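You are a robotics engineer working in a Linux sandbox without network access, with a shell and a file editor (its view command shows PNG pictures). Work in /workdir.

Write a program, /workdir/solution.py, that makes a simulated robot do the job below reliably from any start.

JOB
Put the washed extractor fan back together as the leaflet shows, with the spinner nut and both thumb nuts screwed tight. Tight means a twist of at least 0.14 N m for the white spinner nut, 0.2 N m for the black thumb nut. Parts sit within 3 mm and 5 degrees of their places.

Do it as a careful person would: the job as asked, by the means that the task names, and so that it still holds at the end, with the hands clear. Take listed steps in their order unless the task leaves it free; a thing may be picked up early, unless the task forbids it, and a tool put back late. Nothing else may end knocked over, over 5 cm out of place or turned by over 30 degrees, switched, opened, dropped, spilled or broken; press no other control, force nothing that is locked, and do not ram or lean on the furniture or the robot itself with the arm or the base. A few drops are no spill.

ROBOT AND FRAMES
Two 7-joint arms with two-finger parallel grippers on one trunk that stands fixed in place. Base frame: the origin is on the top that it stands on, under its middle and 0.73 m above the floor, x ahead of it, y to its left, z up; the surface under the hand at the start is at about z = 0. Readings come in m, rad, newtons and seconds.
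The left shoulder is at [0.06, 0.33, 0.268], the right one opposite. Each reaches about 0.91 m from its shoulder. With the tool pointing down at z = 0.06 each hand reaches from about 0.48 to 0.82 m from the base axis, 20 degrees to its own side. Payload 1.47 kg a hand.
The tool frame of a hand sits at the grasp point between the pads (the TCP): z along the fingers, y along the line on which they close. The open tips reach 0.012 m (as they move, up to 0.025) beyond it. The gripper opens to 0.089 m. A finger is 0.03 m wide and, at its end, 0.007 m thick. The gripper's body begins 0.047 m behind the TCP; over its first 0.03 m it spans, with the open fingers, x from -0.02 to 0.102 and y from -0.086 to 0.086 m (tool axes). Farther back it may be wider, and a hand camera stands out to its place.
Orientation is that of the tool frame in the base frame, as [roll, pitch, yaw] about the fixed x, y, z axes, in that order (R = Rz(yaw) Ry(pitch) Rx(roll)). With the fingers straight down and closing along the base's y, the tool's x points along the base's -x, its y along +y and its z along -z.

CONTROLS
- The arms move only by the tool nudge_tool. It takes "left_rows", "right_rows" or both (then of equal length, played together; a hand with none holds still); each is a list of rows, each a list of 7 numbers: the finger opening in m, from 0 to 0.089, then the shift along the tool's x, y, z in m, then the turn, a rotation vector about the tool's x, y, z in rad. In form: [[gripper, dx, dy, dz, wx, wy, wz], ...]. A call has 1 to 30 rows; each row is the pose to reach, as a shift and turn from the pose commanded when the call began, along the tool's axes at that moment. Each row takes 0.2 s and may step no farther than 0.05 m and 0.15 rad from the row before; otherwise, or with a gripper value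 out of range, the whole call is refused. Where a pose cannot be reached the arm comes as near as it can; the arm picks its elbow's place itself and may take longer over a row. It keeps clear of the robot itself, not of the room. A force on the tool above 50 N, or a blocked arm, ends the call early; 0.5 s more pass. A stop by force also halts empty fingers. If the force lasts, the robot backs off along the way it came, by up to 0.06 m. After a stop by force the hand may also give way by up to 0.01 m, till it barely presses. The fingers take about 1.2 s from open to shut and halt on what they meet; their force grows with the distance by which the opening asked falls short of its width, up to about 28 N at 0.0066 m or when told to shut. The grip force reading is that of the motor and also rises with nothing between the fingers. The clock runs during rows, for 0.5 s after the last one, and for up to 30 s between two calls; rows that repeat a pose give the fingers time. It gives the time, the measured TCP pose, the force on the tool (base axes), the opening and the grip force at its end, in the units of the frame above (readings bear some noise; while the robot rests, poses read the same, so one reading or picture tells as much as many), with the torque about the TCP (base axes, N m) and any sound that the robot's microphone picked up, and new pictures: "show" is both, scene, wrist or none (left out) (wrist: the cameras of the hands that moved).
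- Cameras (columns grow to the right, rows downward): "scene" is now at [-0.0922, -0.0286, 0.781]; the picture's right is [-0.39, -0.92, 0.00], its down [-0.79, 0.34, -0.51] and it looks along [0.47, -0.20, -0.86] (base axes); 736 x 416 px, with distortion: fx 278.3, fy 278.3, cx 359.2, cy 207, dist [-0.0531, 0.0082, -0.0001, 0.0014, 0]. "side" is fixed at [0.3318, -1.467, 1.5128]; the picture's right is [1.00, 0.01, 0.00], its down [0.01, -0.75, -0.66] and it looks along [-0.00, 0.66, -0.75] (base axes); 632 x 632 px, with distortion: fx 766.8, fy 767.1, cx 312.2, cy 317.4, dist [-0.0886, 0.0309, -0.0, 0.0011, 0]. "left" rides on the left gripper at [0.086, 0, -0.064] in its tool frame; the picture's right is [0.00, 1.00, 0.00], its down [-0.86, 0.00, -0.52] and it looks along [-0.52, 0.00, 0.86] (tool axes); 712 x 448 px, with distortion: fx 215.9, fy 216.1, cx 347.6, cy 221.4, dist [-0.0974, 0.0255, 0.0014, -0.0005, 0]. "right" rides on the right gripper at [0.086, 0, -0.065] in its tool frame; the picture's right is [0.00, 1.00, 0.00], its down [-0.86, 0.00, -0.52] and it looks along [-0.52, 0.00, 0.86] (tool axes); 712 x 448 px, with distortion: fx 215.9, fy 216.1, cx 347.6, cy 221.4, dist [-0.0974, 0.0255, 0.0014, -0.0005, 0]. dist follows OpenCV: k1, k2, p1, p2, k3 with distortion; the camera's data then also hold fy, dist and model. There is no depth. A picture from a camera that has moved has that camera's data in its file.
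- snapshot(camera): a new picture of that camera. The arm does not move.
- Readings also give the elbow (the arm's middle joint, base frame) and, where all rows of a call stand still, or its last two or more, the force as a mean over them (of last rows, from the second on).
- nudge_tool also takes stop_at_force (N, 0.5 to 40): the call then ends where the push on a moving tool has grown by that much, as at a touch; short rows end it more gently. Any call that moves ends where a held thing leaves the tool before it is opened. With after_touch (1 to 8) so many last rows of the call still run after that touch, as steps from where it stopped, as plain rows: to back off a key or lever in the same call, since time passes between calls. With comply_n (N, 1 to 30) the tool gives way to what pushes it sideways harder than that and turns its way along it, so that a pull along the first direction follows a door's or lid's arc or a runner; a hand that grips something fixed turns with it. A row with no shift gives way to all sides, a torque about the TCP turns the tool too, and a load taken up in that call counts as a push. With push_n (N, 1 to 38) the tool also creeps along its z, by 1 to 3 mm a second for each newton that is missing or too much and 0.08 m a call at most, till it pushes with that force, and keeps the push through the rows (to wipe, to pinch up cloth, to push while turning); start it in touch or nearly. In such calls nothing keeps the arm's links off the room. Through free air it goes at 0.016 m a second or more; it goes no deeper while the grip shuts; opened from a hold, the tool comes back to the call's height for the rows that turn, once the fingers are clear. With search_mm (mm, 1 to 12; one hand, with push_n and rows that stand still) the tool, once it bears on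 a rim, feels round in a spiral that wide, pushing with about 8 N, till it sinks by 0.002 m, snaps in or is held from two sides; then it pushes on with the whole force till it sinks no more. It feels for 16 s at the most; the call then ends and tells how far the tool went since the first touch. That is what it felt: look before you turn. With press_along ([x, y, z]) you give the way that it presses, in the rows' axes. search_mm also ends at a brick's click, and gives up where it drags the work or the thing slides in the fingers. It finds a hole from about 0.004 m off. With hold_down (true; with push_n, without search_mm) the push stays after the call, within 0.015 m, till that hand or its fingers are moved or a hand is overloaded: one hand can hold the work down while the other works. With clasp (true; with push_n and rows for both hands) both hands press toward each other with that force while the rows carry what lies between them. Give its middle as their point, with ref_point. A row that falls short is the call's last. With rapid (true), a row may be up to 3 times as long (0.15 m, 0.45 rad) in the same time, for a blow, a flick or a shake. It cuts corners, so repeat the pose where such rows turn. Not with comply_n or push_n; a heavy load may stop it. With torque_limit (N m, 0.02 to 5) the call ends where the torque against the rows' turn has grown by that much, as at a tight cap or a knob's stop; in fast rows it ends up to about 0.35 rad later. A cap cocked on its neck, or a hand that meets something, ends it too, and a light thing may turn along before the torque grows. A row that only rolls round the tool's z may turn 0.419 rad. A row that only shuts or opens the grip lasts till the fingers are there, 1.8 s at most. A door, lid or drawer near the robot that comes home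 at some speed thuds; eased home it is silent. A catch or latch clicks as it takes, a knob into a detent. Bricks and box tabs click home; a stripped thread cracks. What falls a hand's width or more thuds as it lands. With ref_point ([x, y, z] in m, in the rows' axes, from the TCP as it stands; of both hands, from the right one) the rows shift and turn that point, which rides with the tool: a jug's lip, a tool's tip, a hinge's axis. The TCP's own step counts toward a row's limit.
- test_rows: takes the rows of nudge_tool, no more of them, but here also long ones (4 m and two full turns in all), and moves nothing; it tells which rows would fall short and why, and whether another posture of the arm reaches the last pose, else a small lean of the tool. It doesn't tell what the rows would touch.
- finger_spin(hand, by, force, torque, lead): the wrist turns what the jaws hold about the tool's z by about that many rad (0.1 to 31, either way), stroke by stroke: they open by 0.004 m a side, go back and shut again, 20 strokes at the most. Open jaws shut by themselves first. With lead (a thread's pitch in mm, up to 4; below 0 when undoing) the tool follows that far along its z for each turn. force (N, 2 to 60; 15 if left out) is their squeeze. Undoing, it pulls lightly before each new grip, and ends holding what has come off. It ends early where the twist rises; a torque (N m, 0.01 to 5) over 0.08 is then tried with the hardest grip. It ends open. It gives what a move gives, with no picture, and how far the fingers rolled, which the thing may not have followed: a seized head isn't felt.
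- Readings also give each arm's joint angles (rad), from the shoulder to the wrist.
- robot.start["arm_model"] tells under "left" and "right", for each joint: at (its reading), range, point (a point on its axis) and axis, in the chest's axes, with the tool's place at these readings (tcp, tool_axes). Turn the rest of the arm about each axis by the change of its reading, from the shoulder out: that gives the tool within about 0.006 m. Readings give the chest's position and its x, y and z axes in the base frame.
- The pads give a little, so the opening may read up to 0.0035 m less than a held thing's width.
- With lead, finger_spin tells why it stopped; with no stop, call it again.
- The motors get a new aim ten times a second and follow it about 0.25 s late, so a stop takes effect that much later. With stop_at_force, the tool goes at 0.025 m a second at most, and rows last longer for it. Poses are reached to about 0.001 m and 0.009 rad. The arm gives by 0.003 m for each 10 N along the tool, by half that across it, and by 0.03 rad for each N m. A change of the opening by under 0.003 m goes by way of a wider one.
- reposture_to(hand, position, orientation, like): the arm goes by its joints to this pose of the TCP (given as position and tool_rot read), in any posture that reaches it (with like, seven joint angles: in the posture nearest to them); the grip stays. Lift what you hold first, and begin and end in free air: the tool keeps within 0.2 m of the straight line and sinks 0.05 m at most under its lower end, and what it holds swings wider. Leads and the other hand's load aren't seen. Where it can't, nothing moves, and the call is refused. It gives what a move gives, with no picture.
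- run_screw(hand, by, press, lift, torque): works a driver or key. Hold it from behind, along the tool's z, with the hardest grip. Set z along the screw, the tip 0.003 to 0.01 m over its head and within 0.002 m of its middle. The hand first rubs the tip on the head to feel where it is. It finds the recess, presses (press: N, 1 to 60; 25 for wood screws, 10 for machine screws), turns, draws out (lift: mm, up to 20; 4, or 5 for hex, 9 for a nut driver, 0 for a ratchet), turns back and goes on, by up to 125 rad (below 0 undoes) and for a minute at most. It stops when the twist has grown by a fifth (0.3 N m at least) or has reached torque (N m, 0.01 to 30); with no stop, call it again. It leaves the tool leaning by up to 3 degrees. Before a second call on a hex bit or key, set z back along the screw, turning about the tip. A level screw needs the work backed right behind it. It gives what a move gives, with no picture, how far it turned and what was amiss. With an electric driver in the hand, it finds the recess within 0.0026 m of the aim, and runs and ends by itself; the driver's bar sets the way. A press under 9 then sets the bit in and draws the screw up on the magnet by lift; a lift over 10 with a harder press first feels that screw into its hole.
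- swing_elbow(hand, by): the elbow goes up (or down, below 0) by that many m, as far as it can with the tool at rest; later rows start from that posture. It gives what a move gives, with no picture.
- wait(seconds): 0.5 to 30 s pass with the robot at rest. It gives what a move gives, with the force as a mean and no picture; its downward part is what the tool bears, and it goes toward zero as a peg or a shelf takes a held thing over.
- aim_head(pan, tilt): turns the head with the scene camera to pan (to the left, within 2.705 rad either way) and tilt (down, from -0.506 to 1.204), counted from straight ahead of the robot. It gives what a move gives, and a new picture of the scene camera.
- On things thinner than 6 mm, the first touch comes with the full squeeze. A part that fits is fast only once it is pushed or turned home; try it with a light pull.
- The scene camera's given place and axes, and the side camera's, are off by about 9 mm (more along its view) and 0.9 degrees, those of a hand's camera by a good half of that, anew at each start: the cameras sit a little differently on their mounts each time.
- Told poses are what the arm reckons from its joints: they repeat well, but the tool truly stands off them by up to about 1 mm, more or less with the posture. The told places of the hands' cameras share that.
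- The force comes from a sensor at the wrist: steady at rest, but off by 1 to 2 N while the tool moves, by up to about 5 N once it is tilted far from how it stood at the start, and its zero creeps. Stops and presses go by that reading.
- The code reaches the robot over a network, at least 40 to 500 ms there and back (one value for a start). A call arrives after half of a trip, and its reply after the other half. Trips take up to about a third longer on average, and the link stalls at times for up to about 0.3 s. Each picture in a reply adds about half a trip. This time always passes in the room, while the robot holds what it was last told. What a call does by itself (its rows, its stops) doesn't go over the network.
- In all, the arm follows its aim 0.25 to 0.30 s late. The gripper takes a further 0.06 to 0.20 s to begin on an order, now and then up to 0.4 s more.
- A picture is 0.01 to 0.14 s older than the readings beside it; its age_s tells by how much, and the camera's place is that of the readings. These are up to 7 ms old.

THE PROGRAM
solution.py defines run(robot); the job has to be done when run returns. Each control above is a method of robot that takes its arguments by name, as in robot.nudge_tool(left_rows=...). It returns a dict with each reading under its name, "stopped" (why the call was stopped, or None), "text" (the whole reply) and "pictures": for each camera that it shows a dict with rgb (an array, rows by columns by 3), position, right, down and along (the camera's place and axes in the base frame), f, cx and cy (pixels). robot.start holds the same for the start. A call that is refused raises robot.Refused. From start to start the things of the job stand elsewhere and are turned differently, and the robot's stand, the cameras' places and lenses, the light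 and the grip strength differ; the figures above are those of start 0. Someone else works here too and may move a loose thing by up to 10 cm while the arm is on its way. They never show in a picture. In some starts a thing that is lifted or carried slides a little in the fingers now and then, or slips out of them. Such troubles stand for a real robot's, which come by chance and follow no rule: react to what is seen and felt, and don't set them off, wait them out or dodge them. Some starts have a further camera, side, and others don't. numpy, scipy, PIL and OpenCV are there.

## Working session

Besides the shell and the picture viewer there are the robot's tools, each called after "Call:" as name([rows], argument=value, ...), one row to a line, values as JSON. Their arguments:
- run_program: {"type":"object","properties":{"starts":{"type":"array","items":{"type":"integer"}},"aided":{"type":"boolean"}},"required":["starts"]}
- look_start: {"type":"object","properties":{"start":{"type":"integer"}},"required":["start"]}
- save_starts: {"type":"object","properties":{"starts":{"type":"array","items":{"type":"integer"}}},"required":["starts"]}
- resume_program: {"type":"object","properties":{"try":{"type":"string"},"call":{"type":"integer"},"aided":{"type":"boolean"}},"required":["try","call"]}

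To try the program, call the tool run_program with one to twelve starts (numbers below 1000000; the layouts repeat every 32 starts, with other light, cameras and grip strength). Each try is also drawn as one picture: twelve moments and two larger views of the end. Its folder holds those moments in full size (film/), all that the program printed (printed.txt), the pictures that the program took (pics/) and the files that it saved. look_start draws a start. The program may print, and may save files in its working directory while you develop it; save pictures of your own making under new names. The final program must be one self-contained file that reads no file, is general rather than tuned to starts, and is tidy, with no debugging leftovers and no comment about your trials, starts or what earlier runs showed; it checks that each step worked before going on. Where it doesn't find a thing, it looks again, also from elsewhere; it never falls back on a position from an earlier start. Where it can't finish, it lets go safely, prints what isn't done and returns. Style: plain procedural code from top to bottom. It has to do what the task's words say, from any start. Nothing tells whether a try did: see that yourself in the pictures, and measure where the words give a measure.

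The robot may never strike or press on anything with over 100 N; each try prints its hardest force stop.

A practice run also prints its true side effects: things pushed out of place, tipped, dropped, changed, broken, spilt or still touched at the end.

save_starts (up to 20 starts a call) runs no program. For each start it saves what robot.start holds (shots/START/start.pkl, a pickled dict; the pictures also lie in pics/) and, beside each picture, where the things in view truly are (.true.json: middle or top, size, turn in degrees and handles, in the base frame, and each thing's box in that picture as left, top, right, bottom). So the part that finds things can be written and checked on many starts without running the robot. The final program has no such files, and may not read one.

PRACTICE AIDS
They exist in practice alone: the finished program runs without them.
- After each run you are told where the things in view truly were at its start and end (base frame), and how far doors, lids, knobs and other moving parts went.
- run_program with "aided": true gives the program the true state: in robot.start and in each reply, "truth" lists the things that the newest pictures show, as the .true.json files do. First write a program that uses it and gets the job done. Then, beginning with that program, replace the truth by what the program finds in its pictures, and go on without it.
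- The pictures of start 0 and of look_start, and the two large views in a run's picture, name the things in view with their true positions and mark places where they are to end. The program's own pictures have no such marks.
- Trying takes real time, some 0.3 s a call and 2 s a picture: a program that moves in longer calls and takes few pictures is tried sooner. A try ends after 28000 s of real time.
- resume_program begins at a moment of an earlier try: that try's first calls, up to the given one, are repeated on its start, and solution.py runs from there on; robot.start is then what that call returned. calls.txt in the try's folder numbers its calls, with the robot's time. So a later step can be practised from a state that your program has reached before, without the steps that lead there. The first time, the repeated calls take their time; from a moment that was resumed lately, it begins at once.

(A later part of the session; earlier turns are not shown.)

```bash
cd /workdir && sed -n 420,900p src_043/solution_tidy.py
```

```text
    before, peak, after = (strength[np.arange(len(best)), best + k] for k in (-1, 0, 1))
    between = 0.25 * (before - after) / np.minimum(before - 2 * peak + after, -1e-6)
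    found = seen & (peak > 2.0 + 0.02 * profile.mean((1, 2))) & (abs(between) < 0.6)
    return {"pixels": (pixels + normals * (offsets[best + 1] + between)[:, None])[found],
            "normals": normals[found], "rows": outline[found], "seen": seen.sum()}


def edge_errors(view, pose, edges, glare):
    """How far the edges lie outside the outline; glare widens bright things a little."""
    expected = project(view, apply(pose, edges["rows"][:, :3]))
    return ((edges["pixels"] - expected) * edges["normals"]).sum(1) - glare * edges["rows"][:, 5:8].sum(1)


def refine(views, outline, pose, leeway=FLAT, reaches=(5, 3, 1.5, 1.5), pivot=np.eye(4), least=0):
    """Fits an outline to the edges; leeway is the doubt along and about the pivot's axes.

    Gives the pose and the share of the outline in sight, counted as so many
    points at least, that agrees with it in the worst of the views.
    """
    leeway, unpivot = np.array(leeway, float), np.linalg.inv(pivot)
    amounts = np.zeros(7)

    def moved(values):
        return pose @ pivot @ from_step(values[:6] * leeway) @ unpivot

    def errors(values):
        return [edge_errors(view, moved(values), found, 0.4 * np.tanh(0.2 * values[6]))
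                for view, found in zip(views, edges)]

    for reach in reaches:
        edges = [find_edges(view, outline, moved(amounts), reach) for view in views]
        amounts = least_squares(lambda values: np.concatenate(errors(values) + [0.2 * values]), amounts,
                                loss="cauchy", f_scale=reach / 4, max_nfev=12).x
    shares = [(abs(error) < 0.7).sum() / max(found["seen"], 0.25 * len(outline), least)
              for error, found in zip(errors(amounts), edges)]
    return moved(amounts), min(shares)


def match(view, outline, middle, half, z, yaws, step):
    """How well an outline at height z matches the picture at each place of a grid, and at what yaw."""
    pad = int(np.linalg.norm(outline[:, :2], axis=1).max() / step) + 2
    eye = camera_of(view)[:3, 3]
    layers = []
    for level, *tint in np.unique(outline[outline[:, 5:8].any(1)][:, [2, 5, 6, 7]], axis=0):
        colours, seen, places = plan_view(view, middle, np.add(half, pad * step), z + level, step)
        colours = cv2.GaussianBlur(colours, (0, 0), 0.7)
        slope = np.stack(np.gradient(-colours @ np.float32(tint)), -1) * seen[..., None]
        slope /= np.linalg.norm(slope, axis=2, keepdims=True) + 1.0 + 0.025 * abs(colours.mean(2, keepdims=True))
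        lean = np.float32((eye[:2] - places[..., :2]) / (eye[2] - z - level))
        slope *= (np.linalg.norm(lean, axis=2) < 1.5)[..., None]
        layers.append((outline[(outline[:, [2, 5, 6, 7]] == [level, *tint]).all(1)],
                       cv2.split(cv2.GaussianBlur(slope, (0, 0), 0.6)), cv2.split(lean)))
    places = places[pad:-pad, pad:-pad, :2]
    best, best_yaw = np.full(places.shape[:2], -1.0), np.zeros(places.shape[:2])
    for yaw in yaws:
        spin = turn(z=yaw)[:2, :2].T
        score, count = np.zeros(best.shape, np.float32), 0.01
        for rows, slope, lean in layers:
            for (i, j), (a, b), (low, high) in zip(np.round(rows[:, :2] @ spin / step).astype(int) + pad,
                                                   np.float32(rows[:, 3:5] @ spin), rows[:, 8:]):
                window = np.s_[i:i + best.shape[0], j:j + best.shape[1]]
                shows = 1
                if (low, high) != ALWAYS:
                    toward = a * lean[0][window] + b * lean[1][window]
                    shows = (toward > low) & (toward <= high)
                score += shows * (a * slope[0][window] + b * slope[1][window])
                count = count + shows
        score /= count
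        best_yaw[score > best] = yaw
        best = np.maximum(best, score)
    return best, best_yaw, places


def search(views, outline, middle, half, z, yaws, step=0.002, count=1):
    """The best places for an outline: each with its score, its pose and the views that show it best."""
    scores, turns, places = zip(*(match(view, outline, middle, half, z, yaws, step) for view in views))
    scores = np.array(scores)
    ranked = np.sort(scores, axis=0)[-2:]
    total = 0.65 * ranked[-1] + 0.35 * ranked[0]
    finds = []
    for _ in range(count):
        i, j = np.unravel_index(total.argmax(), total.shape)
        top = ranked[-1, i, j]
        order = [k for k in np.argsort(-scores[:, i, j])[:2] if scores[k, i, j] >= min(0.7 * top, top)]
        finds.append((total[i, j], upright(*places[0][i, j], z, turns[order[0]][i, j]), [views[k] for k in order]))
        total[np.linalg.norm(places[0] - places[0][i, j], axis=2) < 0.015] = -1
    return finds


def solve_mount(views, rim):
    """Finds how a camera sits on its mount from views of the frame's rim."""
    hand = views[0]["hand"]
    used, edges = [], []
    for view in views:
        guesses = [search([view], RIM[::2], rim[:2, 3], 0.04, z, yaw_of(rim) + np.arange(-0.06, 0.07, 0.03))[0]
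                   for z in (-0.016, -0.008, 0.0, 0.008, 0.016)]
        pose, share = refine([view], RIM, max(guesses, key=lambda guess: guess[0])[1], FREE)
        if share > 0.5:
            used.append(view)
            edges.append(find_edges(view, RIM, pose, 1.5))
    if len(used) < len(views) - 1:
        return None

    def errors(values):
        MOUNT[hand] = from_step(values[:6] * 0.01)
        pose = rim @ upright(*values[6:8] * 0.01, 0, values[8] * 0.01)
        return np.concatenate([edge_errors(view, pose, found, 0.1 * values[9])
                               for view, found in zip(used, edges)] + [0.3 * values[:6]])

    values = np.zeros(10)
    for scale in (3.0, 0.3):
        values = least_squares(errors, values, loss="soft_l1", f_scale=scale).x
    if np.median(abs(errors(values))) > 0.6:
        del MOUNT[hand]
        return None
    return rim @ upright(*values[6:8] * 0.01, 0, values[8] * 0.01)


# -------------------------------------------------------------------- motion

ARM = {hand: {} for hand in HANDS}   # the commanded pose and opening of each hand
LAST = {}                            # the newest readings
OUT_OF_REACH = "out of reach"


def tool_of(hand):
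    pose = shift(*LAST[hand + "_position"])
    pose[:3, :3] = Rotation.from_euler("xyz", LAST[hand + "_tool_rot"]).as_matrix()
    return pose


def gap_of(hand):
    return LAST[hand + "_finger_gap"]


def rows_for(hand, poses, gap):
    back = np.linalg.inv(ARM[hand]["aim"])
    return [[float(gap), *map(float, as_step(back @ pose))] for pose in poses]


def play(robot, hand, poses, gap=None, **options):
    """Takes the tool through closely spaced poses; tells why it stopped, or None."""
    arm = ARM[hand]
    if gap is not None:
        arm["gap"] = float(np.clip(gap, 0, WIDE_OPEN))
    for first in range(0, len(poses), 20):
        part = poses[first:first + 20]
        LAST.update(robot.nudge_tool(**{hand + "_rows": rows_for(hand, part, arm["gap"])}, **options))
        arm["aim"] = part[-1]
        miss = as_step(np.linalg.inv(arm["aim"]) @ tool_of(hand))
        short = np.linalg.norm(miss[:3]) > 0.004 or np.linalg.norm(miss[3:]) > 0.04
        if LAST["stopped"] or "push_n" in options:
            arm["aim"] = tool_of(hand)
            return LAST["stopped"]
        if short:
            arm["aim"] = tool_of(hand)
            return OUT_OF_REACH
        if not options:
            arm["aim"] = arm["aim"] @ from_step(0.25 * miss)
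    return None


def line(start, end, step=0.03, spin=0.12):
    whole = as_step(np.linalg.inv(start) @ end)
    count = int(max(np.linalg.norm(whole[:3]) / step, np.linalg.norm(whole[3:]) / spin)) + 1
    return [start @ from_step(whole * (k + 1) / count) for k in range(count)]


def bearing(hand, place):
    offset = place[:2] - ARM_FOOT[hand]
    return np.arctan2(offset[1], offset[0]), np.linalg.norm(offset)


def twist_of(hand, pose):
    """The heading counted from the arm's own direction; the wrist stops near +-pi."""
    return wrap(yaw_of(pose) - bearing(hand, pose[:3, 3])[0])


def swing(hand, start, end):
    """Poses from start to end that keep off the arm's foot and the wrist's stop."""
    wrist = SIDE[hand] * LAST[hand + "_joint angles"][6]
    twists = [wrist + wrap(twist_of(hand, start) - wrist), twist_of(hand, end)]
    angles, radii = np.array([bearing(hand, pose[:3, 3]) for pose in (start, end)]).T
    leans = np.array([as_step(np.linalg.inv(pointing_down(*pose[:3, 3], yaw_of(pose))) @ pose)
                      for pose in (start, end)])
    dense = []
    for share in np.linspace(0, 1, 201):
        mix = np.array([1 - share, share])
        chord = mix @ [start[:3, 3], end[:3, 3]]
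        radius = max(bearing(hand, chord)[1], min(0.28, mix @ radii))
        place = ARM_FOOT[hand] + radius * direction(mix @ angles)
        dense.append(pointing_down(*place, chord[2], mix @ (angles + twists)) @ from_step(mix @ leans))
    steps = [as_step(np.linalg.inv(a) @ b) for a, b in zip(dense, dense[1:])]
    cost = np.cumsum([0] + [max(np.linalg.norm(s[:3]) / 0.04, np.linalg.norm(s[3:]) / 0.13) for s in steps])
    marks = np.linspace(0, cost[-1], int(cost[-1]) + 2)[1:-1]
    return [dense[np.searchsorted(cost, mark)] for mark in marks] + [end]


def lifted(pose, height):
    return shift(z=max(height - pose[2, 3], 0.0)) @ pose


def way_up(hand, pose, height, step=0.03):
    """Poses from a pose straight up to a height; close to the arm's column they bow away from it."""
    climb = height - pose[2, 3]
    if climb < 0.003:
        return []
    angle, radius = bearing(hand, pose[:3, 3])
    out = 1.2 * max(0.125 - radius, 0) * direction(angle)
    return [shift(*out * min(z / 0.04, 1), z) @ pose for z in np.linspace(0, climb, int(climb / step) + 2)[1:]]


def route(hand, start, end, height=TRAVEL_HEIGHT):
    """Up to the given height, across, and down again."""
    up, down = ([pose] + way_up(hand, pose, height) for pose in (start, end))
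    return up[1:] + swing(hand, up[-1], down[-1]) + down[-2::-1]


def reposture(robot, hand, pose):
    """Brings the arm into its plain posture, with the elbow up: over a pose, or else a little farther out."""
    rise(robot, hand, 0.25)
    sign, angle = -SIDE[hand], bearing(hand, pose[:3, 3])[0]
    for goal in (lifted(pose, 0.25), pointing_down(*(ARM_FOOT[hand] + 0.38 * direction(angle)), 0.28, angle)):
        like = [sign * angle, -0.2, 0.0, 2.2, 0.0, 1.0, -sign * twist_of(hand, goal)]
        try:
            LAST.update(robot.reposture_to(
                hand=hand, position=[float(v) for v in goal[:3, 3]], like=[float(v) for v in like],
                orientation=[float(v) for v in Rotation.from_matrix(goal[:3, :3]).as_euler("xyz")]))
        except robot.Refused:
            continue
        ARM[hand]["aim"] = tool_of(hand)
        return


def go(robot, hand, pose, gap=None, height=TRAVEL_HEIGHT):
    stop = play(robot, hand, route(hand, ARM[hand]["aim"], pose, height), gap)
    if stop == OUT_OF_REACH:
        reposture(robot, hand, pose)
        stop = play(robot, hand, route(hand, ARM[hand]["aim"], pose, height), gap)
    if stop:
        raise Trouble(f"the {hand} hand was stopped on its way ({stop})")


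def within_reach(robot, hand, hover, tool):
    """Whether the hand, as it is opened now, can go by its usual route to one pose and on to another."""
    poses = route(hand, ARM[hand]["aim"], hover)
    poses = poses[::-1][::len(poses) // 25 + 1][::-1] + line(hover, tool, 0.02)
    try:
        reply = robot.test_rows(**{hand + "_rows": rows_for(hand, poses, ARM[hand]["gap"])})
    except robot.Refused:
        return False
    return f"{hand} hand would fall short" not in reply


def grip(robot, hand, gap):
    play(robot, hand, [ARM[hand]["aim"]], gap)


def feel_to(robot, hand, pose, force=4.0):
    """Moves straight and slowly; tells whether a touch stopped the hand."""
    return play(robot, hand, line(ARM[hand]["aim"], pose, 0.005), stop_at_force=force) is not None


def rise(robot, hand, height=TRAVEL_HEIGHT):
    return play(robot, hand, way_up(hand, ARM[hand]["aim"], height, 0.02))


def roll(robot, hand, angle, **options):
    """Rolls the tool by up to a stroke about its own axis; tells why it stopped, or None."""
    angles = np.linspace(0, angle, int(abs(angle) / 0.41) + 2)[1:]
    return play(robot, hand, [ARM[hand]["aim"] @ turn(z=one) for one in angles], **options)


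def look(robot, hand):
    picture = robot.snapshot(camera=hand)["pictures"][hand]
    return make_view(picture, hand, tool_of(hand), gap_of(hand))


def camera_over(place, height, heading):
    """The tool pose, at that height, that has the camera straight above a place."""
    return pointing_down(*(place[:2] - 0.086 * direction(heading)), height, heading)


def park(robot, hand):
    angle = 1.35 * SIDE[hand]
    rest = pointing_down(*(ARM_FOOT[hand] + 0.36 * direction(angle)), 0.28, angle)
    if apart(ARM[hand]["aim"], rest) > 0.02:
        go(robot, hand, rest, height=0.2)


# ------------------------------------------------------------ finding things

FAN = SimpleNamespace(pose=None, outline=RIM, top=RIM_TOP, pocket_top=POCKET_TOP)   # the frame and what is on it
TRAY = SimpleNamespace(pose=shift(x=9.0))   # the tray with the rack of slats, far off till it is seen
SURVEYS = {}                             # the newest round of views of each hand
TAKEN = []                               # places from which a part was taken since then
HINTS = {name: [] for name in PARTS}     # places where a part was last seen, but did not get from there to its seat


def survey(robot, hand, radius=0.33, offset=0.0):
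    """Takes a round of pictures of the table."""
    views = []
    for angle in np.arange(-2.0, 1.6, 0.5) if hand == "right" else np.arange(1.0, -1.3, -0.55):
        place = ARM_FOOT[hand] + radius * direction(angle + offset)
        go(robot, hand, pointing_down(*place, 0.27, angle + offset + SIDE[hand] * np.pi / 2), WIDE_OPEN)
        views.append(look(robot, hand))
    SURVEYS[hand] = views
    TAKEN.clear()


def spot_frame(views, known):
    """The frame's pose, turned as it is known to be or with its pocket where the pictures show it."""
    _, pose, views = search(views, RIM[::3], (0.35, 0.0), (0.25, 0.5), 0.0, np.arange(-0.8, 0.8, 0.06), 0.004)[0]
    pose, _ = refine(views[:1], RIM, pose, RAISED, (8, 5, 3, 1.5))
    quarters = [pose @ turn(z=k * np.pi / 2) for k in range(4)]
    if known is None:
        pose = max(quarters, key=lambda one: max(refine([view], POCKET, one, FLAT, (4, 2))[1] for view in views))
    else:
        pose = max(quarters, key=lambda one: one[:2, 0] @ known[:2, 0])
    return upright(*pose[:2, 3], 0, yaw_of(pose))


def track_tray(views):
    """Finds the tray in the views: where it was, or anywhere on the right side of the table."""
    pose, share = refine(views[:1], TRAY_RIM, TRAY.pose, FLAT, (6, 3, 2, 1.5))
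    if share < 0.6:
        yaws = np.arange(-0.6, 0.6, 0.05)
        _, pose, views = search(views, TRAY_RIM[::2], (0.3, -0.35), (0.2, 0.35), 0.0, yaws, 0.005)[0]
        pose, share = refine(views[:1], TRAY_RIM, pose, FLAT, (6, 3, 2, 1.5))
    if share >= 0.6:
        TRAY.pose = pose


def floor_under(place):
    return TRAY_FLOOR * (abs(apply(np.linalg.inv(TRAY.pose), [*place[:2], 0])[:2]) < TRAY_HALF).all()


def at_rest(part, pose):
    """A pose like the given one, level on what such a part usually lies on."""
    return upright(*pose[:2, 3], floor_under(pose[:2, 3]) if part.hand == "right" else part.floor, yaw_of(pose))


def calibrate(robot, hand):
    """Looks over the table, finds the frame and, by it, the true place of the hand's camera."""
    for radius, offset in ((0.33, 0.0), (0.30, -0.2), (0.36, -0.1)):
        survey(robot, hand, radius, offset)
        rim = spot_frame(SURVEYS[hand], FAN.pose)
        views = []
        for x, y, height, heading in ((0, -0.07, 0.19, -1.57), (0.06, -0.05, 0.15, -0.3), (0.08, 0, 0.22, 0),
                                      (0.06, 0.05, 0.15, 0.3), (0, 0.07, 0.19, 1.57)):
            go(robot, hand, camera_over(rim[:2, 3] + [x, y], height, heading), WIDE_OPEN, 0.15)
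            views.append(look(robot, hand))
        rim = solve_mount(views, rim)
        if rim is not None:
            FAN.pose = rim
            if hand == "right":
                track_tray(SURVEYS[hand])
            return
    raise Stuck(f"the {hand} hand's camera does not find the frame")


def lies_loose(pose):
    """Whether a place is clear of the frame, and of the arms' feet with the plugs behind them."""
    on_frame = abs(apply(np.linalg.inv(FAN.pose), pose[:3, 3])[:2]).max() < RIM_OUTER + 0.005
    offsets = [pose[:2, 3] - foot for foot in ARM_FOOT.values()]
    return not on_frame and min(np.hypot(max(x, 0), y) for x, y in offsets) > 0.068


def likely_places(part):
    """Where the survey shows something like the part, best first."""
    middle = (0.28, 0.36 * SIDE[part.hand])
    finds = []
    for score, pose, views in search(SURVEYS[part.hand], part.rough, middle, (0.38, 0.5), part.floor,
                                     part.yaws, 0.003, 12):
        gone = [(abs((np.linalg.inv(pose) @ place)[:2, 3]) < np.maximum(part.size[:2], 0.012)).all() for place in TAKEN]
        if lies_loose(pose) and not any(gone):
            pose, share = refine(views, part.outline, pose, RAISED, (3, 1.5, 1.5))
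            finds.append((score + 0.5 * share, pose))
    finds.sort(key=lambda find: -find[0])
    return [pose for merit, pose in finds[:4] if merit > 0.6]


def overlook(robot, hand, place):
    """A view of a place and its surroundings from above."""
    angle, radius = bearing(hand, place)
    angle = SIDE[hand] * np.clip(SIDE[hand] * angle, -1.45, 2.3)   # keeps off the head's pole
    heading = angle + SIDE[hand] * np.pi / 2
    camera = ARM_FOOT[hand] + max(radius, 0.24) * direction(angle) + 0.045 * direction(heading)
    pose = camera_over(camera, TRAVEL_HEIGHT, heading)
    if abs(LAST[hand + "_joint angles"][2]) > 0.9:
        reposture(robot, hand, pose)
    go(robot, hand, pose, WIDE_OPEN)
    view = look(robot, hand)
    if hand == "right":
        track_tray([view])
    return view


def shows_bright(view, pose):
    """Whether the top of a standing slat is clearly brighter than the picture as a whole, as a tray's rim is not."""
    top = project(view, apply(pose, grid(np.linspace(-0.06, 0.06, 13), [0], [SLAT_TOP])))
    return np.median(sample(view["image"], top[None])[..., 1]) > 1.2 * np.median(view["image"][..., 1])


def shows_orange(view, part, pose):
    """Whether the top of an oil trap is, where no glare whitens it, more orange than a tray's rim."""
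    rim = project(view, apply(pose, oblong(*part.size[:2] - 0.0012, part.size[2], 12, 12)[:, :3]))
    colours = sample(view["image"], rim[None])[0]
    return np.percentile(colours @ ORANGE / np.maximum(colours.mean(1), 1), 90) > 0.52


def shows_hollow(view, part, pose):
    """Whether the top of an oil trap or a spinner nut is darker within than around, as when it is open."""
    if part.name == "oil trap":
        rings = [oblong(*part.size[:2] - inset, 0.03, 8, 8) for inset in (0.005, 0.0012)]
    else:
        rings = [circle(radius, 0.02, 12) for radius in (0.0015, 0.009)]
    within, around = (np.median(sample(view["image"], project(view, apply(pose, ring[:, :3]))[None]).mean(2))
                      for ring in rings)
    return within < 0.85 * around


def spot(view, part, hint):
    """Where a view shows such a part near the hint: each find with its merit, the part and its pose."""
    finds = []
    for score, pose, _ in search([view], part.rough, hint[:2, 3], 0.12, part.floor, part.yaws, count=8):
        if score < 0.3 or not lies_loose(pose):
            continue
        black = part.name in ("collar", "thumb nut")
        level = refine([view], part.outline, at_rest(part, pose))
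        pose, share = level if black else refine([view], part.outline, pose, RAISED)
        least = 0.55
        if black:
            least = max(least, refine([view], THUMB_NUT if part.name == "collar" else COLLAR, pose)[1])
        elif part.name == "oil trap" and not shows_orange(view, part, pose):
            continue
        elif part.name == "slat":
            least = 0.62 if part.fallen or shows_bright(view, pose) else 1.0
            score -= 0.3 * sum(abs((np.linalg.inv(place) @ pose)[1, 3]) < 0.008 for place in HINTS["slat"])
        if part.hollow is not None and shows_hollow(view, part, level[0]) != part.hollow:
            score -= 0.6
        if share > least and abs(pose[2, 3] - part.floor) < (0.012 if part.name == "slat" else 0.025):
            lying = (part.turns != 2 or part.upset) and pose[2, 3] < 0.01   # one view tells little of the height
            finds.append((score + share - apart(pose, hint) + part.favour, part, level[0] if lying else pose))
    return finds


def look_over(robot, kinds, places):
    """Looks at places till one shows a part of those kinds; gives its kind, its pose and the view, or None."""
    for place in places:
        try:
            view = overlook(robot, kinds[0].hand, place[:3, 3])
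        except Trouble as trouble:
            print(f"{trouble}; looking elsewhere")
            continue
        finds = [find for kind in kinds for find in spot(view, kind, place)]
        if finds:
            return *max(finds, key=lambda find: find[0])[1:], view
    return None


def locate(robot, part):
    """Finds a loose part: where it was last seen, where the survey showed it, or by a new survey."""
    groups = [[part] + DROPPED.get(part.name, []) * bool(HINTS[part.name])]
    if part.name == "slat":   # those that stand go first, which makes room around a fallen one
        groups = [[part], DROPPED["slat"]]
    for fresh in (None, (0.30, -0.25), (0.38, -0.1)):
        if fresh:
            survey(robot, part.hand, *fresh)
        for kinds in groups:
            find = look_over(robot, kinds, HINTS[part.name][:-3:-1])
            for kind in kinds:
                if not find and (fresh or kind is part):
                    find = look_over(robot, kinds, likely_places(kind))
            if find:
                return find
    raise Stuck(f"the {part.name} is not to be found")


# ------------------------------------------------------------------ grasping
```

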